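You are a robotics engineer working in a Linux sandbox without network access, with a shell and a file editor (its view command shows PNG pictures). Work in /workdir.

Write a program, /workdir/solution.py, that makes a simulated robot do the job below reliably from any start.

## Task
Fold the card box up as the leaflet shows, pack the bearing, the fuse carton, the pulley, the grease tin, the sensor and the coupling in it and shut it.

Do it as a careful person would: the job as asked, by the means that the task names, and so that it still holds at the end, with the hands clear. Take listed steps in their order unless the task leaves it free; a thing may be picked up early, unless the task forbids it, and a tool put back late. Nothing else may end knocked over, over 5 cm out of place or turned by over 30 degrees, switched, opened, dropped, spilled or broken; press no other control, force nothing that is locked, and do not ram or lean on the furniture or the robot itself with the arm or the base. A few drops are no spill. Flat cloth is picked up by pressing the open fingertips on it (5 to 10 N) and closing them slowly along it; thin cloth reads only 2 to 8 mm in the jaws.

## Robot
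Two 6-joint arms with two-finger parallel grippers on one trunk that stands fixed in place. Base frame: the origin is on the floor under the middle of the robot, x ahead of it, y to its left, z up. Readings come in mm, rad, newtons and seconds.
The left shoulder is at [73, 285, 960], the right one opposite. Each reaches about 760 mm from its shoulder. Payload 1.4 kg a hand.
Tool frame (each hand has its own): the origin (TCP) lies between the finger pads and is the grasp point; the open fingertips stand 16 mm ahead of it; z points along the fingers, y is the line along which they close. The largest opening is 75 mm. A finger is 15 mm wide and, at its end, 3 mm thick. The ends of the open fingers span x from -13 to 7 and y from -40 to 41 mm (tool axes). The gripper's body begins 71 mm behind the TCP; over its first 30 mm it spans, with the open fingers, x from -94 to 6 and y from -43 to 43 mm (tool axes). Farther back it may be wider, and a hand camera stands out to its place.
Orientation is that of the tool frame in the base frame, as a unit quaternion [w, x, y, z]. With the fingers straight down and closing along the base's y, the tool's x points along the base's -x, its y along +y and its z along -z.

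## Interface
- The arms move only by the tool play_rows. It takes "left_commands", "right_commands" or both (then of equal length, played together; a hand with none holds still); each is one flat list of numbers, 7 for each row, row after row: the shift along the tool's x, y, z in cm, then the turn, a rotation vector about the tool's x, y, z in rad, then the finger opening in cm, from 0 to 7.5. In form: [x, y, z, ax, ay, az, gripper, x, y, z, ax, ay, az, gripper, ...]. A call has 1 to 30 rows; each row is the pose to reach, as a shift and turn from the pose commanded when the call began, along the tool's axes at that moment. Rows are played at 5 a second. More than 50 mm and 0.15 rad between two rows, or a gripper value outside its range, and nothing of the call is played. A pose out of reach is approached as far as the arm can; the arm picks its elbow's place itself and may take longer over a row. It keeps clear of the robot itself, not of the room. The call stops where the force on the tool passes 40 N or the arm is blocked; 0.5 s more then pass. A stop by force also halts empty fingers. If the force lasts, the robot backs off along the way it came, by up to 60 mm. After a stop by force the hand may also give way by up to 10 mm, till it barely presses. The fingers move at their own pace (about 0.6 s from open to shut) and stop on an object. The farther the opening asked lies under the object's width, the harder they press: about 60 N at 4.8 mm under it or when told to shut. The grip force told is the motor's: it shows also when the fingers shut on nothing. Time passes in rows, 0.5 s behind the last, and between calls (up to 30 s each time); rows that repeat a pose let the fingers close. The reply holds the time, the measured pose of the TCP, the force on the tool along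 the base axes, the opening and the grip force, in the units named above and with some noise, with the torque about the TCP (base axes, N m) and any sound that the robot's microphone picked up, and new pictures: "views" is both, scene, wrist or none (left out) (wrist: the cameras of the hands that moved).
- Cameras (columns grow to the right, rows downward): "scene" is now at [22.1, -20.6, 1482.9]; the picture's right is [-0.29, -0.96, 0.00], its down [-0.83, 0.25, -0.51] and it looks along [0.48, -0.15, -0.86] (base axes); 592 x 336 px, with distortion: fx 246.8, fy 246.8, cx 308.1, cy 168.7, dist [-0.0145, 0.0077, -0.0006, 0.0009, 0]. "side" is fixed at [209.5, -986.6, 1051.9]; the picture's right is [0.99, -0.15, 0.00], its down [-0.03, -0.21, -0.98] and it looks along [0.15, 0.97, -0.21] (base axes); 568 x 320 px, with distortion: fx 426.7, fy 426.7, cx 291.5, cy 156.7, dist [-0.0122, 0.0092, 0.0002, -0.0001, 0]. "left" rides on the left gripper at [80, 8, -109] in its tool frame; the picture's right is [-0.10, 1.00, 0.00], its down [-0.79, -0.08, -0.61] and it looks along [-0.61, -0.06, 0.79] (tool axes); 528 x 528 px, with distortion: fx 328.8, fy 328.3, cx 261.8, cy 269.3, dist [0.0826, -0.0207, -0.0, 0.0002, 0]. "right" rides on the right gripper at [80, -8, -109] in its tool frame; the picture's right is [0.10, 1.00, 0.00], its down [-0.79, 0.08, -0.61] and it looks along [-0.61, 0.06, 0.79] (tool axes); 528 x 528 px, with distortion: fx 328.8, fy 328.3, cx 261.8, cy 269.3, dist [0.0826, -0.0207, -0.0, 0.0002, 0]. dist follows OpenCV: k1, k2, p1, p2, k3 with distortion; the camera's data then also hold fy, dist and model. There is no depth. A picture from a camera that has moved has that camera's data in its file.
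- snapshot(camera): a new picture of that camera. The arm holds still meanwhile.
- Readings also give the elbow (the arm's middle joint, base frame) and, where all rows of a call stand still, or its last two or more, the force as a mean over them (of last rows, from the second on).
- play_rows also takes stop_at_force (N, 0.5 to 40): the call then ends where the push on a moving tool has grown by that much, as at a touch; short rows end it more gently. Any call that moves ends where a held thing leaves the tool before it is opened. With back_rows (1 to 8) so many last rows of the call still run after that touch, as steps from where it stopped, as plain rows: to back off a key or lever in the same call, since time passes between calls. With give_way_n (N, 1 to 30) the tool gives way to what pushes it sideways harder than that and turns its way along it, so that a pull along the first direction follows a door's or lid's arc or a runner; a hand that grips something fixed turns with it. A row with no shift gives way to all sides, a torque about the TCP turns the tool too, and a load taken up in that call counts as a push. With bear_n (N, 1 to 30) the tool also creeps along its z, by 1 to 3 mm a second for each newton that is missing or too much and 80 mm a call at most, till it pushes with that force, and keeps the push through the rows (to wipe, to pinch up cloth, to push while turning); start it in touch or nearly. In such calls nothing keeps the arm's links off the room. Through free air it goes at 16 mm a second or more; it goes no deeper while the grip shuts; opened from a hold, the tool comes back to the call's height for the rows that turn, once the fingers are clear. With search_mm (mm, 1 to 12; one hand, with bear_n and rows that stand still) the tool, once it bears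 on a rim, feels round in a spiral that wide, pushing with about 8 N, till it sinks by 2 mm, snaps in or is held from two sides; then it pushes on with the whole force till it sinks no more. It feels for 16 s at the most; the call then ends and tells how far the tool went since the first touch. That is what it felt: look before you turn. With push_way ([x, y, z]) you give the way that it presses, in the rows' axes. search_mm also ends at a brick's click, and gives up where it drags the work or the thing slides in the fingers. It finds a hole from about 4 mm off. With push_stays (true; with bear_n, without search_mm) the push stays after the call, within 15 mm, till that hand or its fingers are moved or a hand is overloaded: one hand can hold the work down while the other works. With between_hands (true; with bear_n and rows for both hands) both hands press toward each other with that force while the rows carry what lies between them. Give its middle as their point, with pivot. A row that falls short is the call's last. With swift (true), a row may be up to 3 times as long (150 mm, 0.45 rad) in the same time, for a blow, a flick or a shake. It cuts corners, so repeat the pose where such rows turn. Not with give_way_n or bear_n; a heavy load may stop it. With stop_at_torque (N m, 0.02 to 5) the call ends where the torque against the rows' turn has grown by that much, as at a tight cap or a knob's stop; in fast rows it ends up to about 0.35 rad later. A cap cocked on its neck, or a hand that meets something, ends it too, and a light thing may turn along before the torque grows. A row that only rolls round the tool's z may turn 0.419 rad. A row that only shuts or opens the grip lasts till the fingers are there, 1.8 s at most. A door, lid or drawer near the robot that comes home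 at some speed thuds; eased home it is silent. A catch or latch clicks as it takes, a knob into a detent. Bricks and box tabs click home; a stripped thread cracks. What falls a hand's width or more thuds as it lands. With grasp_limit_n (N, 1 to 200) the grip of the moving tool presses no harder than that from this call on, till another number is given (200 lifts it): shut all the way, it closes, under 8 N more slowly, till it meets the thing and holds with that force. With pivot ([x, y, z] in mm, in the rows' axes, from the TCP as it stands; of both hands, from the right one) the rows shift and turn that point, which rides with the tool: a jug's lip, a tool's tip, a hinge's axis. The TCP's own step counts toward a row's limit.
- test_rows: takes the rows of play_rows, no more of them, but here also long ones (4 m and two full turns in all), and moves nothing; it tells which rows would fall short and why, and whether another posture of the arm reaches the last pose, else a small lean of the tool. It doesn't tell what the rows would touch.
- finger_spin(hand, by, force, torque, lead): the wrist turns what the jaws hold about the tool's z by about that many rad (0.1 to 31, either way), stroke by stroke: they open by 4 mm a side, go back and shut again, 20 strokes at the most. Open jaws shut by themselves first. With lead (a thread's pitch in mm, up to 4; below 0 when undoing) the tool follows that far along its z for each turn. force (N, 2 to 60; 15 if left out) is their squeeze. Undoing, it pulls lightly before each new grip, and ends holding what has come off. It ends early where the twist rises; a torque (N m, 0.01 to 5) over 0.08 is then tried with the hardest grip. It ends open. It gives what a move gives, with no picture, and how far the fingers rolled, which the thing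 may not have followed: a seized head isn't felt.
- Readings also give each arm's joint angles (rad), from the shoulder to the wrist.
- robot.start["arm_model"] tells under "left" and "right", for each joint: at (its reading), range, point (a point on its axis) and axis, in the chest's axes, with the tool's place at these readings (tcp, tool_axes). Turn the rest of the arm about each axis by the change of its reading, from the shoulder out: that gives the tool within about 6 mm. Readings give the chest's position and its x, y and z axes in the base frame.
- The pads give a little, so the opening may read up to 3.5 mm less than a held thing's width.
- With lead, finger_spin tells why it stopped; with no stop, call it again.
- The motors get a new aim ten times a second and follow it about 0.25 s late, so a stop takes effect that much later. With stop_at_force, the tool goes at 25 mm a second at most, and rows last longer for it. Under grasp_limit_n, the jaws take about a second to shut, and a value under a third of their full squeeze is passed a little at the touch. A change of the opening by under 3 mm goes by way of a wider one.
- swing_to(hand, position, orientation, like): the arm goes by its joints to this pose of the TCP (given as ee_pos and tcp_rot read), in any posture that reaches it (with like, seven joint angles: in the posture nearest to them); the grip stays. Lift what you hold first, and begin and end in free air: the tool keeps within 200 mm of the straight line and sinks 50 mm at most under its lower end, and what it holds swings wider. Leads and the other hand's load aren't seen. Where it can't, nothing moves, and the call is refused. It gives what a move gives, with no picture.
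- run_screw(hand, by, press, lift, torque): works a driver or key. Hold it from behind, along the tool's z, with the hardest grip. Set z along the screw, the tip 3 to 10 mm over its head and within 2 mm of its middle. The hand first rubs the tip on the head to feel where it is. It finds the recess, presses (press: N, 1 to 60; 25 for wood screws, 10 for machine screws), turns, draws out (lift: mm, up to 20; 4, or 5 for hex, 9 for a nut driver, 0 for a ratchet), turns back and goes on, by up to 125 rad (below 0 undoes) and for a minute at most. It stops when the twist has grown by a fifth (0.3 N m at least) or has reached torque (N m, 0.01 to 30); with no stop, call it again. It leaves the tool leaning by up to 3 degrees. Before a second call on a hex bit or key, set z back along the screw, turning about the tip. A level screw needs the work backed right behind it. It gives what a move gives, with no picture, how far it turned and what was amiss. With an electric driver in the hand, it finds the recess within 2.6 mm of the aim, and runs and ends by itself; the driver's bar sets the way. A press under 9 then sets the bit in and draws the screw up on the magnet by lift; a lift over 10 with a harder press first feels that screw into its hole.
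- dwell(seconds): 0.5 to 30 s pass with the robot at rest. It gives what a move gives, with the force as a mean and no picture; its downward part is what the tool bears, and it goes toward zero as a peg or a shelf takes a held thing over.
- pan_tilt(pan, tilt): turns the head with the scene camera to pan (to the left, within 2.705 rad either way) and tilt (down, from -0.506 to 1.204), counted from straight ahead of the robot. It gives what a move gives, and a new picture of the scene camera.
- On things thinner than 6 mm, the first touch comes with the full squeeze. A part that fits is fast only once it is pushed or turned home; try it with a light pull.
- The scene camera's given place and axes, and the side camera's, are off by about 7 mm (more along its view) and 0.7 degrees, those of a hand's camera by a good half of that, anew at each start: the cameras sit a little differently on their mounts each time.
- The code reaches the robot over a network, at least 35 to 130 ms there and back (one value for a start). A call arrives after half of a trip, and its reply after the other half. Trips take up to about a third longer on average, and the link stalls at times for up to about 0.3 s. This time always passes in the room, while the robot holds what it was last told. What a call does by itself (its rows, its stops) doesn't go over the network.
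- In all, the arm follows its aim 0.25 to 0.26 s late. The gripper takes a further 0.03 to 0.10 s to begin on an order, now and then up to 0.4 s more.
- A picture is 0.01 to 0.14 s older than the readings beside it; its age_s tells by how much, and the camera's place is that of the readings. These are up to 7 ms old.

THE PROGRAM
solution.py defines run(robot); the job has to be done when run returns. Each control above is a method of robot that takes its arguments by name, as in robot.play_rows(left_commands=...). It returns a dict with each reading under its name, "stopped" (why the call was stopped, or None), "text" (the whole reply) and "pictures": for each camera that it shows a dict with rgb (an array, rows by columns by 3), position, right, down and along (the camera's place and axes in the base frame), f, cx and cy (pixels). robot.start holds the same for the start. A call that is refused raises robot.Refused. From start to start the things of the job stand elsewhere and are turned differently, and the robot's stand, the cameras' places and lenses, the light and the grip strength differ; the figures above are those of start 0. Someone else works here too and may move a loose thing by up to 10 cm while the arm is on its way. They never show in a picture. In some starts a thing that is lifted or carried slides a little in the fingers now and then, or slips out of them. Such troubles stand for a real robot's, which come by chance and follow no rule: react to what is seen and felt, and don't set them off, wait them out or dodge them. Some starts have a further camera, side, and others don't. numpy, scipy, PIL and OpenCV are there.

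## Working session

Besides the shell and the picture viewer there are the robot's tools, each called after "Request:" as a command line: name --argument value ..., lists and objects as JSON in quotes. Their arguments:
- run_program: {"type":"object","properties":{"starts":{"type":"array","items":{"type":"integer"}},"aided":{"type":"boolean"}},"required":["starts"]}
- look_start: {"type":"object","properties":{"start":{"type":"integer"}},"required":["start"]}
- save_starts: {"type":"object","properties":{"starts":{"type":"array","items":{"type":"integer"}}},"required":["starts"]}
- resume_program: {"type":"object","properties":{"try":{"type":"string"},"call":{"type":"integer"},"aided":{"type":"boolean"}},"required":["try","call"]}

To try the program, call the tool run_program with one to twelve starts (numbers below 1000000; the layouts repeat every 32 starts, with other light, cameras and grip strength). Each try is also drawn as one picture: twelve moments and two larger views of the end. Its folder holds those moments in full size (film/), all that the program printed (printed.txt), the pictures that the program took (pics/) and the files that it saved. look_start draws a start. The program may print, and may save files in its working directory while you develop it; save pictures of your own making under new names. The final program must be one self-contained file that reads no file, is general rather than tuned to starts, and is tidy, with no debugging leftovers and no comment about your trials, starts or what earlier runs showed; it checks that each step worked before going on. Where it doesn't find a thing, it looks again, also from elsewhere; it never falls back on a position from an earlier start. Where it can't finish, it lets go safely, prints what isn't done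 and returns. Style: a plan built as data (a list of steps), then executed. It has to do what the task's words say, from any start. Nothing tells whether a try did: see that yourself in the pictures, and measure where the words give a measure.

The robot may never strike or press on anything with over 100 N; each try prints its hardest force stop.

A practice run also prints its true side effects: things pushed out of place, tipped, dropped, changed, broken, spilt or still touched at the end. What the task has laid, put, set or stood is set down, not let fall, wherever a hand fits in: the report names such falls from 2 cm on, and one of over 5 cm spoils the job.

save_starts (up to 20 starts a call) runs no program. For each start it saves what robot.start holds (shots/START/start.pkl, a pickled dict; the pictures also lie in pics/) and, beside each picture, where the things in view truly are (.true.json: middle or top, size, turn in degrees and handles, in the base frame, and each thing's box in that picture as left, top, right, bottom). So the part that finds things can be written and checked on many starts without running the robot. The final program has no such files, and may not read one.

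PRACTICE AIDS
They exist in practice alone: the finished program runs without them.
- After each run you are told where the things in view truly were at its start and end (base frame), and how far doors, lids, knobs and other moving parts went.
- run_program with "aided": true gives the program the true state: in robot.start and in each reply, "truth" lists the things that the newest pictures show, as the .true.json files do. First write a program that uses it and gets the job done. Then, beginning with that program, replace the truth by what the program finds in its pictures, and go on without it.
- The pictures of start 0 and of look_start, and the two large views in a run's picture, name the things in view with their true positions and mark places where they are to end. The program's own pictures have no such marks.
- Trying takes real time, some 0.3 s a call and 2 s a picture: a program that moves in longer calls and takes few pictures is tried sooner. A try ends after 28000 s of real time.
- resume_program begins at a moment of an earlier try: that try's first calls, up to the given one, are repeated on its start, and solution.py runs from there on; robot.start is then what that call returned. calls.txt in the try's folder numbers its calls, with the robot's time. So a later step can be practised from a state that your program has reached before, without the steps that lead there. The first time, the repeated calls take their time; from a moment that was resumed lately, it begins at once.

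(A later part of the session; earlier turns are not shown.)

```bash
cd /workdir; cat src/h_look.py src/k_plan.py
```

```text
# ---------------------------------------------------------------------------------------------
# Looking
# ---------------------------------------------------------------------------------------------
CAMERA = vec(80, 0, -109)   # a hand camera's place, tool frame
GAZE = 12.7                 # degrees from the fingers to the middle of the part of its picture that the hand leaves free


class Moved(Trouble):
    """Something is not where it was seen last."""


class Lookout:
    def __init__(self, cell):
        self.cell, self.world = cell, cell.world
        self.tray = None
        self.counted = 0    # the parts that were seen together in the box

    def picture(self, camera):
        """A picture taken with the camera at rest."""
        arm = self.cell.arms.get(camera)
        for _ in range(3):
            before = arm and arm.q
            data = self.cell.call('snapshot', camera=camera)['pictures'][camera]
            if not arm or arm.lag(before, arm.q - before) < 1:
                break
            self.cell.wait(.5)
        return Picture(camera, data, self.cell.arms)

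    def viewpoints(self, hand, targets):
        """Places from which a hand's camera looks at one of some points (box frame): joint angles, camera place and tool axes."""
        cell, arm = self.cell, self.cell.arms[hand]
        which, azimuth, slope, roll = grid(range(len(targets)), range(0, 360, 30), (8, 28, 48), range(0, 360, 30))
        ray = -vec(cos(azimuth) * sin(slope), sin(azimuth) * sin(slope), cos(slope))
        R, eye = aim(ray, rz(roll) @ EX) @ ry(GAZE), np.array(targets)[which.astype(int)] - 275 * ray
        q, margin = arm.joints(*cell.to_base(eye + R @ (TIP - CAMERA), R))
        good = self.world.random.permutation(np.flatnonzero(margin > .15))[:130]
        balls = arm.body(q[good], 75)
        good = good[np.min([cell.room(balls), cell.card_room(balls), gap(balls, cell.arms[OTHER[hand]].body()) - 15], 0) > 35]
        return q[good], eye[good], R[good]

    def insight(self, eye, R):
        """How the edges that a hand's camera would see shift with the box's place and folds."""
        angles = self.world.angles()
        edges = contours(eye, angles)
        x, y, z = ((edges.p - eye) @ R @ ry(-GAZE)).T
        gain = edges.across * col((abs(x) < .3 * z) * (abs(y) < .65 * z) * 200 / np.maximum(z, 200) / (1 + edges.on_card))
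        return np.c_[gain[:, :2], np.cross(edges.p, gain)[:, 2], fold_slopes(edges, gain, angles)]

    def go_and_look(self, hand, choices):
        """A picture from the first of some joint angles that the hand can get to."""
        for q in choices[:4]:
            try:
                self.cell.travel(hand, q, 75.)
                return [self.picture(hand)]
            except NoWay:
                continue
        return []

    def inspect(self, hand, folds):
        """A picture from where a hand's camera tells most about the box's place and some folds."""
        angles, state = self.world.angles(), slice(PLACE.start, ANGLE.stop)
        targets = [vec(0, 0, 25), *(on_panel(fold, angles, *np.mean(PANELS[fold][3], 0)) for fold in folds[:2])]
        q, eye, R = self.viewpoints(hand, targets)
        known, wanted = np.linalg.inv(self.world.P[state, state]), [0, 1, 2, *(3 + FOLDS.index(fold) for fold in 2 * list(folds))]
        doubts = [np.log(np.diag(np.linalg.inv(known + J.T @ J / 4))[wanted]).sum() for J in map(self.insight, eye[:50], R)]
        return self.go_and_look(hand, q[np.argsort(doubts + np.abs(q[:50] - self.cell.arms[hand].goal).max(1) / 2)])

    def find_box(self, pic):
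        """Fit the box to a picture of the head camera, searching the table for it if need be."""
        world, x, P = self.world, self.world.x.copy(), self.world.P.copy()
        best = (*world.fit(pic), world.x, world.P)
        if best[0] < 60 or best[1] < .72:
            world.x, world.P = x, P
            world.locate(pic, np.arange(-180, 180, 4.))
            world.locate(pic, world.pose[2] + np.arange(-6, 7, 2.))
            world.forget(PLACE, [10, 10, .05])
            best = max(best, (*world.fit(pic), world.x, world.P), key=lambda fit: fit[0] * (fit[1] - .4))
        count, share, world.x, world.P = best
        return count >= 60 and share > .55

    def overview(self):
        """A picture of the head camera, with the arms out of the way, to which the box has been fitted."""
        for _ in range(3):
            self.cell.park(*HANDS)
            scene = self.picture('scene')
            if self.find_box(scene):
                return scene
            self.cell.wait(3)
        raise Trouble('the box is not to be seen on the table')

    def set_down(self, point):
        """The point of the box's base, the tray or the table that lies under a point."""
        foot = vec(*point[:2], TABLE)
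        if (abs(self.cell.to_box(foot, rz(0))[0][:2]) < (90, 76)).all():
            return foot + CARD * EZ
        return foot + TRAY_FLOOR * EZ * (not self.tray or (abs((foot - self.tray.foot) @ rz(self.tray.yaw))[:2] < TRAY_SIZE / 2).all())

    def record(self, name, seen):
        """Note a part as packed if it is inside the box's walls, and else as lying about."""
        cell, foot = self.cell, self.cell.to_box(seen.foot, rz(0))[0]
        cell.lying.pop(name, None)
        cell.packed.pop(name, None)
        if (abs(foot[:2]) < (78, 62)).all():
            cell.packed[name] = Sighting(seen.score, foot, seen.yaw - self.world.pose[2])
        else:
            cell.lying[name] = seen

    def spot(self, pic, name, near, reach):
        """A sighting of a part within reach of a place; None if there is none, or if it looks more like another part."""
        seen = find_part(self.world, pic, name, near, reach)
        if seen.score > .25 and reach > 30:
            seen = find_part(self.world, pic, name, self.set_down(seen.foot), 15)
        rivals = (find_part(self.world, pic, other, seen.foot, 6).score for other in PARTS if other != name)
        return seen if seen.score > .85 or seen.score > .45 and seen.score > max(rivals) else None

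    def sight(self, hand, name, last):
        """Where a hand that hovers over a part sees it."""
        pic = self.picture(hand)
        seen = self.spot(pic, name, last.foot, 25) or self.spot(pic, name, last.foot, 130)
        if not seen:
            raise Moved(f'the {name} is not where it should be')
        return seen

    def search(self, name):
        """Look over the table with the hands for a part that the head does not see."""
        cell = self.cell
        for place in [cell.world.box()[1], *(vec(x, y, TABLE) for y in (-150, -350, 50, 250, -520) for x in (480, 280))]:
            hand = HANDS[int(place[1] < 150)]
            q, _, R = self.viewpoints(hand, [cell.to_box(place, rz(0))[0]])
            for pic in self.go_and_look(hand, q[np.argsort(R[:, 2, 2])]):
                cell.park(hand)
                if seen := self.spot(pic, name, self.set_down(place), 190):
                    self.record(name, seen)
                    if name in cell.packed:
                        raise Moved(f'the {name} lies in the box')
                    return
        raise Trouble(f'the {name} is not to be found')

    def count(self):
        """Look into the box, and strike off the packed parts that neither hand sees there."""
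        cell, missing = self.cell, dict(self.cell.packed)
        for hand in HANDS[::-1]:
            q, eye, _ = self.viewpoints(hand, [vec(0, 5, 10)])
            for pic in self.go_and_look(hand, q[np.argsort(-eye[:, 2])]):
                cell.park(hand)
                for name in list(missing):
                    if seen := self.spot(pic, name, cell.parts()[name].foot, 25):
                        self.record(name, seen)
                        del missing[name]
            if not missing:
                break
        for name in missing:
            del cell.packed[name]
        self.counted = len(cell.packed)

    def take_stock(self, scene):
        """Find the parts outside the box, and the tray."""
        cell = self.cell
        for name in PARTS:
            if name not in cell.packed:
                last = cell.lying.get(name)
                seen = last and self.spot(scene, name, last.foot, 15) or self.spot(scene, name, vec(450, -100, TABLE + TRAY_FLOOR), 520)
                if seen:
                    self.record(name, seen)
        if self.tray or cell.lying:
            tray = find_tray(self.world, scene, self.tray.foot if self.tray else np.median([seen.foot for seen in cell.lying.values()], 0))
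            if tray.score > .5 or not self.tray:
                self.tray = tray
            cell.blocks['tray'] = prism(self.tray.foot + rim(*TRAY_SIZE) @ rz(self.tray.yaw).T, 2, TABLE + TRAY_RIM, self.tray.yaw)

    def get_bearings(self):
        """Find everything on the table, before anything is touched."""
        cell, world = self.cell, self.world
        cell.park(*HANDS)
        cell.call('pan_tilt', pan=0., tilt=1.05)
        world.pose = 400, 100, -90
        scene = self.overview()
        self.take_stock(scene)
        known = [cell.to_base(EDGE_POINT, rz(0))[0]] + ([self.tray.foot + rim(*TRAY_SIZE) @ rz(self.tray.yaw).T] if self.tray else [])
        drawings = find_leaflet(world, scene, known)
        if len(drawings):
            cell.blocks['leaflet'] = prism(drawings, 30, TABLE + 275)

    def calibrate(self, count=9):
        """Learn each arm's true geometry from its views of the flat blank, in postures that differ as much as they can."""
        cell, world = self.cell, self.world
        for hand in HANDS:
            q, eye, R = map(np.concatenate, zip(*(self.viewpoints(hand, [vec(x, y, 0) for x in (-90, 90)]) for y in (-110, 20, 190))))
            q = q[[np.abs(self.insight(*view)[:, :2]).sum() > 45 for view in zip(eye, R)]]
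            stops = [q[np.abs(q - np.median(q, 0)).sum(1).argmin()]]
            while len(stops) < count:
                stops.append(q[cdist(q * [2, 2, 2, 1.5, 1.5, 1], np.array(stops) * [2, 2, 2, 1.5, 1.5, 1]).min(1).argmax()])
            pictures = []
            while stops:
                stops.sort(key=lambda stop: np.abs(stop - cell.arms[hand].goal).max())
                pictures += self.go_and_look(hand, [stops.pop(0)])
            cell.park(hand)
            world.fit_fingers(pictures)
            for pic in pictures:
                self.learn(pic)
        world.fit(self.picture('scene'))
        world.forget(RIG, np.full(RIG.stop, 1e-6))

    def learn(self, pic):
        """Fit a picture; if it does not fit, try again as though the box had been moved, or else leave it out."""
        world, x, P = self.world, self.world.x.copy(), self.world.P.copy()
        for shift in (0, 45):
            if shift:
                world.forget(PLACE, [shift, shift, .15])
            count, share = world.fit(pic)
            if count > 25 and share > .8:
                return True
            world.x, world.P = x.copy(), P.copy()
        return False

    def survey(self, folds=()):
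        """Measure the box's place and folds from the head and from both hands; some folds may have changed by much."""
        world = self.world
        doubt = lambda shift, spread=2.5: world.doubt(shift, spread, **dict.fromkeys(folds, 7))
        doubt(10, .7)
        before, pictures = world.pose, [self.overview()]
        self.take_stock(pictures[0])
        if not folds and (abs(world.pose - before) < 4).all() and not world.misfits(pictures):
            return
        for fold in folds[:2]:
            world.scan(pictures, fold)
        doubt(4)
        for hand in HANDS:
            pictures += self.inspect(hand, folds)
            self.cell.park(hand)
            world.fit(pictures[-1])
        for suspects in (folds, ()):
            folds = [fold for fold in FOLDS if fold in (*suspects, *world.misfits(pictures))]
            for fold in folds:
                world.scan(pictures, fold)
            if folds:
                doubt(3)
                for pic in pictures[::-1]:
                    world.fit(pic)
        if not world.locked and all(abs(world.angles()[fold] - ROLLED[fold]) < 13 for fold in ('front', 'top', 'inner')):
            world.assume(**ROLLED)
            world.locked = list(ROLLED)

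    def glance(self, hand):
        """Check from a hand that hovers over the box that it is still in its place, and measure that place anew."""
        world, before = self.world, self.world.pose
        for camera in (hand, 'scene'):
            x = world.x.copy()
            world.doubt(3, 1)
            count, share = world.fit(self.picture(camera))
            if count > 20 and share > .7 and (abs(world.pose - before) < (10, 10, 4)).all():
                return
            world.x = x
        if count > 20:
            raise Moved('the box is not where it was')


# ---------------------------------------------------------------------------------------------
# The plan. A step tells what to do, how to see that it is done, which folds it changes, and at
# which distances ahead and turns of the box the arms can do it.
# ---------------------------------------------------------------------------------------------
Step = namedtuple('Step', 'what action done folds homes tries needed', defaults=((), (), 5, True))


def build_plan(cell, lookout, folder, packer):
    def past(least, *folds):
        return lambda: sum(cell.world.angles()[fold] for fold in folds) > least

    def both(first, second):
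        return lambda: first() and second()

    sides = {'side_r': 'right', 'side_l': 'left'}
    ears = {'ear_br': 'back right', 'ear_fr': 'front right', 'ear_fl': 'front left', 'ear_bl': 'back left'}
    for_sides, for_ears = [(400, -90), (420, -100), (380, -75)], [(400, -95), (385, -105), (420, -90)]
    for_front, for_parts = [(440, -108), (455, -100), (440, -80)], [(385, -10), (385, -35), (400, 15)]
    rolled = ['front', 'top', 'inner']
    return [
        *(step for side, name in sides.items() for step in (
            Step(f'lift the {name} side', partial(folder.pry, side), past(13, side), [side], for_sides, 7),
            Step(f'raise the {name} side', partial(folder.push, side), past(76, side), carried_by(side), for_sides))),
        *(Step(f'fold the {name} ear in', partial(folder.twist, ear), past(70, ear), [ear], for_ears) for ear, name in ears.items()),
        Step('crease the front wall', folder.tip_forward, past(12, 'front'), ['front', 'top'], for_front),
        Step('raise the front wall', folder.curl, both(past(26, 'front'), past(35, 'top', 'inner')), rolled, for_front),
        *(Step(f'set the {name} side upright', partial(folder.straighten, side), past(80, side), [side], (), 1, False) for side, name in sides.items()),
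        Step('roll the front wall over the ears', folder.roll, both(past(80, 'front'), past(165, 'top', 'inner')), rolled, for_front, 6),
        Step('raise the back wall', folder.raise_back, past(28, 'back'), ['back', 'lid'], [(445, -50), (450, -30), (420, -120)]),
        Step('bend the right wing', partial(folder.wring, 'wing_r'), past(84, 'wing_r'), ['wing_r', 'back'], [(490, 52), (475, 60), (490, 165)]),
        Step('bend the left wing', partial(folder.wring, 'wing_l'), past(84, 'wing_l'), ['wing_l', 'back'], [(475, 125), (455, 140)]),
        Step('bend the tuck', folder.bend_tuck, past(52, 'tuck'), ['tuck', 'back'], [(440, 15), (410, 10), (460, 25)]),
        *(Step(f'pack the {name}', partial(packer.pack, name), partial(cell.packed.__contains__, name), (), for_parts, 7) for name in PARTS),
        Step('see all the parts in the box', lookout.count, lambda: lookout.counted == len(PARTS), (), (), 2, False),
        Step('put the tray back', packer.put_tray_back, lambda: np.linalg.norm(packer.drawn) < 20),
        Step('shut the lid', folder.shut, both(past(78, 'back'), past(173, 'back', 'lid')), ['back', 'lid', 'tuck'], [(410, 20), (435, 15), (400, -35)])]


def execute(todo, cell, lookout, folder):
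    """Work on the first step that is not done, and look at the outcome, till all are done.

    A fold that was seen done is struck off the list; a part that turns out to be missing is packed anew."""
    tries, last = Counter(), None
    while True:
        ahead = list(dropwhile(lambda step: step.done() or not step.needed and tries[step.what] >= step.tries, todo))
        todo[:] = [step for step in todo if step in ahead or not step.folds]
        if not ahead:
            return
        step = ahead[0]
        if tries[step.what] >= step.tries:
            raise Trouble(f'could not {step.what}')
        folder.homes, folder.tried, cell.heard, last = step.homes, folder.tried if step is last else [], '', step
        try:
            step.action()
            folder.let_go()
            tries[step.what] += 1
        except Trouble as trouble:
            print(f'{step.what}: {trouble}')
            if isinstance(trouble, (Slid, Moved)):
                folder.tried = folder.tried[:-1]
            tries[step.what] += .3 if isinstance(trouble, (Slid, Moved)) else 1
            folder.withdraw()
        lookout.survey(step.folds)


def run(robot):
    cell = Cell(robot)
    lookout = Lookout(cell)
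    folder = Folder(cell, lookout)
    todo = build_plan(cell, lookout, folder, Packer(cell, lookout, folder))
    try:
        lookout.get_bearings()
        lookout.calibrate()
        lookout.survey()
        execute(todo, cell, lookout, folder)
        print('The box is folded, packed and shut.')
    except (Trouble, robot.Refused) as trouble:
        print(f'Stopped: {trouble}. Not done:', ', '.join(step.what for step in todo if step.needed and not step.done()))
        with suppress(Trouble, robot.Refused):
            folder.withdraw()
            cell.park(*HANDS)
```

```bash
cd /workdir; sed -n 1,400p src/i_fold.py
```

```text
# ---------------------------------------------------------------------------------------------
# Folding. Every fold is one hand's stroke while the other hand holds the base down. A stroke is
# laid out for many tool orientations side by side, and the best one that the arms can make is taken.
# ---------------------------------------------------------------------------------------------
FLEX = .55          # mm that the fingertips give for each newton, unseen by the motors
MOMENT = 1.2        # N mm that it takes to fold a crease, for each mm of its length
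CREASE_LENGTH = {'side': 146, 'ear': 43, 'front': 186, 'top': 179, 'inner': 179, 'back': 184, 'lid': 176, 'wing': 132, 'tuck': 165}
NO_FORCE = np.zeros(3)
FRONT = ['front', 'top', 'inner', 'ear_fl', 'ear_fr']
Stroke = namedtuple('Stroke', 'cost ways touching hold held', defaults=(None, None))
Stroke.__doc__ = """Candidates side by side, the panels they may touch, the other hand's kind of hold, and for how many waypoints it lasts."""
Holds = namedtuple('Holds', 'cost way balls told touching toll')
FINGER_ENDS = fingers(0)[fingers(0)[:, 2] > 12] - [*TIP, 0]


def moment(fold):
    return MOMENT * CREASE_LENGTH[fold.split('_')[0]]


def leaning(toward, lean, camera):
    """Tool axes with the wrist leaning that many degrees toward a level direction."""
    return aim(-(unit(toward) * col(sin(lean)) + EZ * col(cos(lean))), camera)


def finger_balls(p, R, grip):
    return placed(fingers(grip) - [*TIP, 0], p, R)


def extent(R, direction):
    """How far the shut fingertips reach from their middle in a direction."""
    return (apply(inv(R), direction) @ FINGER_ENDS[:, :3].T + FINGER_ENDS[:, 3]).max(-1)


def overlap(balls, panel, angles):
    """How far spheres that lie over a panel reach past its outer face."""
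    R, t = panel_poses(angles)[panel]
    local, radius, (low, high) = (balls[..., :3] - t) @ R, balls[..., 3:], BOUNDS[NAMES.index(panel)]
    over = ((local[..., :2] > low[:2] - radius / 2) & (local[..., :2] < high[:2] + radius / 2)).all(-1)
    return np.where(over, local[..., 2] + radius[..., 0], -50).max(-1)


def pinching(hold):
    """Whether a hold pinches a wall, rather than pressing on the base."""
    return bool((abs(hold.p[..., 2] - 30) < 15).all())


class Slid(Trouble):
    """The box was slid in place of a step, which is to be begun anew."""


class Edge:
    """Waypoints for an open gripper that straddles a panel's free edge, with its outer pad on that edge."""

    def __init__(self, fold, angles, radius, places, stiffness):
        self.fold, self.crease, self.radius = fold, Crease(fold, angles), radius
        self.place, self.flip, self.tilt = grid(places, (1, -1), (0, -10, 10, -20, 20, -30, 30, -38, 38))
        self.cost = np.square(self.tilt / stiffness) + abs(self.place - places[0]) / 100

    def axes(self, lean):
        return leaning(self.crease.out, lean, col(self.flip) * self.crease.along) @ ry(self.tilt)

    def pad(self, tip, lean, opening, force, folds, pace=9.):
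        """The waypoint that puts the outer pad's tip at a point."""
        return Way(tip + opening / 2 * self.crease.way(180 - lean), self.axes(lean), opening, force, folds, pace)

    def way(self, angle, beyond, height, force, pace=8., lean=8):
        tip = self.crease.at(angle, self.radius, self.place) + beyond * self.crease.out
        tip[:, 2] = np.maximum(tip[:, 2] + height - CARD / 2, 0) + 5 * abs(sin(self.tilt))
        return self.pad(tip, lean, 48., force, {self.fold: angle}, pace)

    def lift(self, start, end, squeeze, sink):
        """The stroke from one angle to another; the pad's tip goes more and more beneath the edge."""
        return [self.way(angle, 0, -max(sink, np.clip(angle / 3 - 8, 0, 13)), np.interp(angle, (0, 9, 40, 80), (.3, 2, 2, 0)) * EZ
                         - np.interp(angle, (29, 60), (squeeze, 1.25 * moment(self.fold) / self.radius)) * self.crease.out, 8 + angle / 8)
                for angle in start + (end - start) * np.linspace(0, 1, 4 + int(min(end, 50) / 6)) ** 1.5]


class Folder:
    def __init__(self, cell, lookout):
        self.cell, self.world, self.lookout = cell, cell.world, lookout
        self.homes = []                             # distances ahead and turns of the box that suit the present step
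        self.holder, self.holding = None, None      # the hand that holds the base, and its waypoint
        self.hand, self.choice = None, None         # the hand that works, and which candidate it follows
        self.tried = []                             # the hands and tool axes with which the present step was tried

    def presses(self, weight, hand):
        """Ways for a hand's shut fingers to press the base down, and what each costs."""
        arm = self.cell.arms[hand]
        Rb, tb = self.world.box()
        outward = (tb - arm.kin.foot) @ Rb
        x, y, tilt, lean, roll = grid((-54, -36, -18, 0, 18, 36, 54), (-44, -22, 0, 22, 44), (-10, 0, 12, 24, 34),
                                      (-26, -14, 0, 14, 26), (-90, -45, 0, 45, 90))
        R = about(EZ, np.arctan2(outward[1], outward[0])) @ ry(-tilt) @ rx(lean) @ rz(roll) @ DOWN
        p, cost = vec(x, y, CARD + extent(R, -EZ)), np.hypot(x, y) / 250 + abs(tilt - 6) / 50 + abs(lean) / 50 + abs(roll) / 400
        if hand == self.holder and not pinching(self.holding):
            p[0], R[0], cost[0] = self.holding.p, self.holding.R, -.3
        return *self.bearable(hand, cost, Way(p, R, 0., -weight * EZ), .78), ['base']

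    def bearable(self, hand, cost, press, most):
        """Presses with their force cut to a share of what the arm can exert there, and the cost of that."""
        arm, q = self.cell.arms[hand], self.cell.joints(hand, press)
        share = np.minimum(1, most * LAG / arm.lag(q, arm.bend(q, press.force @ self.world.box()[0].T)))
        return cost + 2 * (1 - share), press._replace(force=press.force * col(share))

    def pinches(self, walls, hand=None, height=30, places=(0, -25, 25, -45, 45), upright=False):
        """Ways to pinch one of the walls from above, as it stands or once it is set upright, and what each costs."""
        angles = {**self.world.angles(), **(dict(side_r=93, side_l=93) if upright else {})}
        wall, place, flip, tilt = grid(range(len(walls)), places, (1, -1), (0, -15, 15, -28, 28, -40, 40, -50, 50))
        middle, along, up = (np.array(part)[wall.astype(int)] for part in zip(*[
            (crease.at(angles[name], height, 0) + 3.4 * EY * (name == 'front'), crease.along, crease.way(angles[name]))
            for name in walls for crease in [Crease(name, angles)]]))
        pinch = Way(middle + col(place) * along, aim(-up, col(flip) * along) @ ry(tilt), 0., -5 * EZ + 0 * up)
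        return np.square(tilt / 30) + abs(place - places[0]) / 150 + (walls[0] == 'front') * wall / 5, pinch, [*walls, *FRONT]

    def corners(self, hand):
        """Ways to press on an end of the front wall's top, with the wrist leaning out of the lid's way."""
        side, lean, swing, roll = grid((1, -1), (30, 38, 46), (0, 20, 40), range(0, 360, 30))
        out = vec(side * cos(swing), -sin(swing), 0)
        R = leaning(out, lean, rz(roll) @ EY)
        ends = placed(FINGER_ENDS, 0 * out, R)
        lowest = ends[..., 2] - ends[..., 3]
        weight = np.exp(lowest.min(-1, keepdims=True) - lowest)
        touch = (col(weight) * ends[..., :3]).sum(1) / col(weight.sum(1))
        p = vec(side * 77 - touch[:, 0], -73.5 - touch[:, 1], 52.2 - lowest.min(-1))
        cost = swing / 60 + abs(lean - 36) / 40 + abs(sin(roll)) / 2
        return *self.bearable(hand, cost, Way(p, R, 0., vec(-1.5 * side, 2.5, -15)), .76), FRONT

    def holds(self, hand, kind, ways):
        """The holds of a kind that a hand can reach and keep during a stroke, best first."""
        cell, (cost, hold, touching) = self.cell, kind(hand)
        q, push, strain = cell.solve(hand, [hold, self.braced(hold, max(ways, key=lambda way: np.hypot(*way.force[:2])))])
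        good = np.flatnonzero(np.isfinite(strain))
        good = good[np.argsort(cost[good])]
        balls = cell.arms[hand].body(q[0, good], 30 * pinching(hold))
        return Holds(cost[good], pick(hold, good), balls, q[0, good] + push[1, good], touching, np.full(len(good), np.nan))

    def fitting(self, hand, holds, some, ways):
        """Those of some holds that keep clear of the room, and of the card as a stroke folds it; a near miss takes a toll."""
        new = some[np.isnan(holds.toll[some])]
        if len(new):
            least = 9 if holds.way.p[0, 2] < 45 else 2
            room = np.where((self.cell.room(holds.balls[new]) > 8) & (plate_gap(body(self.world.kin[hand], holds.told[new], 0)) > 10), 99., 0)
            for folds in {str(way.folds): way.folds for way in ways}.values():
                keep = room > least
                room[keep] = np.minimum(room[keep], self.cell.card_room(holds.balls[new[keep]], folds, holds.touching))
            holds.toll[new] = np.where(room > least, np.maximum(least + 14 - room, 0) / 20, np.inf)
        return some[np.isfinite(holds.toll[some])]

    @staticmethod
    def steady(hold, ways):
        """Whether the base stays flat on the table under the held and the working force."""
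        weight = -hold.force[..., 2:]
        centres = [(weight * hold.p[..., :2] - way.force[2] * way.p[:2] + way.force[:2] * way.p[2]) / (weight - way.force[2]) for way in ways]
        return (np.abs(centres) < (82, 68)).all((0, -1)) | (hold.p[..., 2] > 20)

    @staticmethod
    def braced(hold, way):
        """The hold, leaning against the working hand's push."""
        return hold._replace(force=hold.force - .65 * way.force * [1, 1, 0])

    def workable(self, hand, cost, ways, touching):
        """The best few candidates of a stroke that this hand can make."""
        q, push, strain = self.cell.solve(hand, ways)
        cost = cost + strain + .3 * (hand == self.holder)
        for tried, R in self.tried:
            cost = cost + .5 * (tried == hand) * (dot(ways[0].R, R).sum(-1) > 2.99)
        order, found = np.argsort(cost)[:np.isfinite(cost).sum()], []
        while len(order) and len(found) < 14:
            some, order = order[:30], order[30:]
            found += list(some[self.cell.clear(hand, ways, q[:, some], push[:, some], touching)])
        return [(cost[i], hand, i, q[:, i], push[:, i]) for i in found]

    def choose(self, stroke):
        """The price, hand and candidate with which a stroke is best made, and the other hand's hold if it needs one."""
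        (cost, ways, touching, kind, held), arms, holds, best = stroke, self.cell.arms, {}, (np.inf,)
        options = sorted((option for hand in HANDS for option in self.workable(hand, cost, ways, touching)), key=lambda o: o[0])
        if options and not kind:
            return *options[0][:3], None
        for price, hand, i, q, push in options:
            other, these = OTHER[hand], [pick(way, i) for way in ways[:held]]
            if price + .25 > best[0]:
                break
            if other not in holds:
                holds[other] = self.holds(other, kind, these)
            choices = holds[other]
            swept = thinned(np.array([arms[hand].body(a, way.grip) for a, way in zip(q, these)]))
            commanded = thinned(np.array([body(arms[hand].kin, a, way.grip) for a, way in zip(q + push, these)]))
            left = np.flatnonzero(~np.isinf(choices.toll) & self.steady(choices.way, these))
            left = left[gap(choices.balls[left][:, [-20, -17, -14, -13, -11, -10]], swept[swept[:, 3] > 14]) > 12]
            while len(left) and price + choices.cost[left[0]] < best[0]:
                some, left = left[:50], left[50:]
                some = some[gap(choices.balls[some, -40:], swept) > 12]
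                some = self.fitting(other, choices, some, these)
                room = gap(choices.balls[some], swept)
                total = np.where(room > 12, price + choices.cost[some] + choices.toll[some] + np.maximum(30 - room, 0) / 30, np.inf)
                total[gap(body(arms[other].kin, choices.told[some], 0), commanded) < 9] = np.inf
                if len(some) and total.min() < best[0]:
                    best = total.min(), hand, i, pick(choices.way, some[total.argmin()])
        return best

    def hold(self, hand, way):
        """Press the base down with one hand's shut fingers."""
        cell = self.cell
        if hand == self.holder and np.allclose(way.p, self.holding.p) and np.allclose(way.R, self.holding.R):
            if way.force[2] != self.holding.force[2]:
                cell.move({hand: [way]})
        else:
            self.let_go()
            above = way._replace(p=way.p + (-55 * way.R[:, 2] if pinching(way) else 25 * EZ), grip=(30. + way.grip / 2) * pinching(way), force=NO_FORCE)
            if gap(cell.arms[OTHER[hand]].body(), cell.arms[hand].body(cell.joints(hand, way), 0)) < 50:
                cell.park(OTHER[hand])
            cell.reach(hand, above)
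            cell.settle(hand)
            self.lookout.glance(hand)
            if pinching(way):
                cell.move({hand: [above._replace(p=way.p, pace=12), *[way._replace(force=NO_FORCE)] * 3, way]})
            else:
                cell.move({hand: [above._replace(p=way.p + 5 * EZ, pace=10), above._replace(p=way.p, pace=3), way._replace(force=-2 * EZ), way]})
        self.holder, self.holding = hand, way

    def let_go(self):
        if self.holder:
            hand, way, self.holder = self.holder, self.holding._replace(force=NO_FORCE), None
            free, out = way._replace(grip=24. * pinching(way), pace=13), -55 * way.R[:, 2] if pinching(way) else 30 * EZ
            self.cell.move({hand: [way, free, free._replace(p=way.p + out / 8, force=EZ), free._replace(p=way.p + out)]})

    def withdraw(self):
        """Bring both hands clear of whatever they touch; a part that one of them holds is set down first."""
        cell = self.cell
        for hand in sorted(HANDS, key=lambda hand: hand == self.holder):
            arm = cell.arms[hand]
            try:
                here = Way(*cell.at(hand), arm.grip, pace=12)
                if hand == cell.load and arm.width > 12:
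                    cell.move({hand: [here._replace(p=vec(*here.p[:2], 8), pace=5)]}, stop_at_force=12)
            except Trouble:
                pass
            try:
                here = Way(*cell.at(hand), min(arm.width + 12, 75) if arm.width > 1.5 else 0., pace=12)
                if hand == cell.load or cell.card_room(arm.body(arm.q)) < 8:
                    cell.move({hand: [here, here, here._replace(p=here.p - 45 * here.R[:, 2] + 20 * EZ)]}, grasp_limit_n=200)
            except Trouble:
                pass
        self.holder = cell.load = None

    def on_base(self, weight):
        return partial(self.presses, weight)

    def begin(self, *strokes):
        """Make ready for the first of some strokes that can be made, sliding the box elsewhere if need be; tells which one."""
        def judge():
            for i, stroke in enumerate(strokes):
                best = self.choose(stroke)
                if np.isfinite(best[0]):
                    return best[0] + i / 3, i, *best[1:]
            return np.inf,

        price, *chosen = self.station(judge)
        if np.isinf(price):
            raise NoWay('the arms cannot do it where the box lies')
        i, hand, choice, hold = chosen
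        self.engage(hand, choice, hold, strokes[i].ways[0])
        return i

    def engage(self, hand, choice, hold, first):
        """Take the hold, and bring the working hand to its first waypoint."""
        self.hand, self.choice, self.shift = hand, choice, np.zeros(3)
        self.tried.append((hand, pick(first, choice).R))
        if hold:
            self.hold(OTHER[hand], hold)
        else:
            self.let_go()
            self.cell.park(OTHER[hand])
        self.cell.reach(hand, pick(first, choice))
        self.cell.settle(hand)
        self.lookout.glance(hand)

    def station(self, judge, fair=2.6):
        """What a judge makes of a step where the box lies. If it goes much better elsewhere, the box is slid there instead."""
        world, here, verdict = self.world, self.world.pose, judge()
        if verdict[0] < fair or not self.homes:
            return verdict
        walls = [wall for wall in ('front', 'side_r', 'side_l') if world.angles()[wall] > 70]
        poses, room, distance, before = self.cell.slides(bool(walls))
        off = np.min([np.hypot((poses[:, 0] - x) / 25, np.degrees(wrap(np.radians(poses[:, 2] - yaw))) / 10 * bool(walls)) for x, yaw in self.homes], 0)
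        prices = off / 2 + distance / 600 + abs(poses[:, 1] - 90) / 250 + np.maximum(35 - room, 0) / 20
        best, found = (verdict[0] - .8, None), 0
        for _ in range(40):
            i = prices.argmin()
            if not np.isfinite(prices[i]) or found >= 4:
                break
            world.pose = poses[i]
            price = judge()[0]
            best, found = min(best, (price + prices[i] / 3, i), key=lambda option: option[0]), found + np.isfinite(price) * (1 + (price < fair))
            prices[(abs(poses - poses[i]) < (20, 35, 10)).all(1)] = np.inf
        world.pose = here
        if best[1] is None:
            if np.isfinite(verdict[0]):
                return verdict
            raise Trouble('there is no place for the box where the arms can do it')
        path = [best[1]]
        while before[path[0]] >= 0:
            path.insert(0, before[path[0]])
        path = np.vstack([here, poses[path[1:] or path]])
        path[:, 2] = np.unwrap(path[:, 2], period=360)
        path[1:-1] = (path[:-2] + path[1:-1] + path[2:]) / 3
        self.carry(path[1:], walls) if walls else self.drag(path[1:])
        raise Slid('the box had to be slid to a better place')

    def work(self, *ways):
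        plan = {self.hand: [pick(way._replace(p=way.p + self.shift), self.choice) for way in ways]}
        if self.holder:
            plan[self.holder] = [self.braced(self.holding, way) for way in plan[self.hand]]
        self.cell.move(plan)

    def error(self, way):
        """How far the working fingertips are from a waypoint."""
        return self.cell.at(self.hand)[0] - pick(way, self.choice).p - self.shift

    def pry(self, fold, radius=49.2, squeeze=12):
        """Lift a side that lies flat: a finger's pad presses on its free edge, turns with it, and takes it up by friction.

        The first lift leaves a gap under the edge, which gives the second a surer hold."""
        edge = Edge(fold, self.world.angles(), radius, (0, -20, 20), 16)
        out, along, leans = edge.crease.out, edge.crease.along, [7, 11, 9, 13]

        def way(angle, beyond, height, up=0., push=0., pace=8.):
            return edge.way(angle, beyond, height, up * EZ - push * out, pace, leans[0] - angle)

        def in_line(hand):
            cost, press, touching = self.presses(20, hand)
            return cost + abs(press.p @ along) / 30, press, touching

        def layout(end):
            return ([way(0, 8, 7, pace=12), way(0, 8, 0, pace=2.3), way(0, 8, 0, -2), way(0, 8, 0, -5)],
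                    [way(0, 0, 0, up, push, 4) for up, push in ((-5, 2), (-5, squeeze + 2), (-5, squeeze + 2), (-3, squeeze))]
                    + [way(angle, 0, 0, np.interp(angle, (0, 9), (.3, 2)), squeeze) for angle in end * np.linspace(0, 1, 10) ** 1.25],
                    [way(16, 0, 0, 0, 3), way(5, 3, 0), way(0, 14, 6), above])

        above, ends = way(0, 10, 30, pace=20), [22, 30][int(self.world.angles()[fold] > 5):]
        self.begin(Stroke(edge.cost, sum(layout(30), [above]), [*carried_by(fold), 'base'], in_line))
        while ends and leans:
            down, lift, leave = layout(ends[0])
            self.work(*down)
            self.feel_table(down[-1])
            self.work(*lift)
            borne = self.cell.arms[self.hand].borne
            self.note(f'pry {borne:.2f} lean {leans[0]}', lift[-1])
            if borne > .5:
                self.cell.wait(4)
                self.work(*leave)
                self.world.assume(**{fold: ends.pop(0) - 10})
                continue
            self.work(*(way(0, beyond, 20 + radius / 2, pace=20) for beyond in (-35, 15)), above)
            if borne > .15:
                return self.world.assume(**{fold: 25})
            self.lookout.glance(self.hand)
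            del leans[0]

    def feel_table(self, way):
        """Lower the stroke till the fingertips bear on the table, and take the height found for its level."""
        for _ in range(4):
            self.note('table', way)
            error = self.error(way)[2]
            if error > -2.2:
                break
            self.shift[2] += error - 1
            self.work(way, way)
        self.shift[2] += error + 1

    def reached(self, fold, force):
        """The angle to which the working fingers, as they stand and bend, have pushed a panel."""
        (p, R), angles = self.cell.at(self.hand), self.world.angles()
        angle = (Crease(fold, angles).angle(p) + 90) % 360 - 90
        for _ in range(8):
            angle += overlap(finger_balls(p - FLEX * force, R, self.cell.arms[self.hand].grip), fold, {**angles, fold: angle})
        return angle

    def push(self, fold, end=148, radius=38):
        """Push a side round its crease from behind with the shut fingertips, far enough for it to stay upright."""
        angles = self.world.angles()
        crease, start, settled = Crease(fold, angles), angles[fold], .59 * end
        place, lean, swing, roll = grid((0, -30, 30), (25, 35, 45), (-55, -30, 0, 30, 55), range(0, 360, 45))
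        R, first = leaning(rz(swing) @ crease.out, lean, rz(roll) @ crease.out), max(start - 14, 6)

        def way(angle, share, pace=9.):
            ahead = crease.way(angle + 90)
            p = crease.at(angle, radius, place) - ahead * col(CARD / 2 + extent(R, ahead))
            if angle > 70:
                p -= ahead * col(np.maximum(0, overlap(finger_balls(p, R, 0), fold, {**angles, fold: angle})))
            p[:, 2] = np.maximum(p[:, 2], 4 + extent(R, -EZ))
            return Way(p, R, 0., ahead * share * moment(fold) / radius, {fold: max(angle, start)}, pace)

        arc = [way(a, np.clip((a - start + 5) / 20, 0, 1), 12) for a in np.linspace(first, end - 7, 2 + int((end - first) / 16))]
        entry = arc[0]._replace(p=arc[0].p + 28 * crease.out, force=NO_FORCE, pace=15)
        leave = [way(a, share, 20)._replace(folds={fold: max(a, settled)}) for a, share in zip(np.linspace(end, settled - 22, 5)[1:], (.6, .3, 0, 0))]
        leave.append(leave[-1]._replace(p=leave[-1].p + 40 * EZ + 10 * crease.out))
        shank = (crease.at(end, radius, place) - way(end, 1).p) @ crease.way(end + 90) - extent(R, crease.way(end + 90))
```

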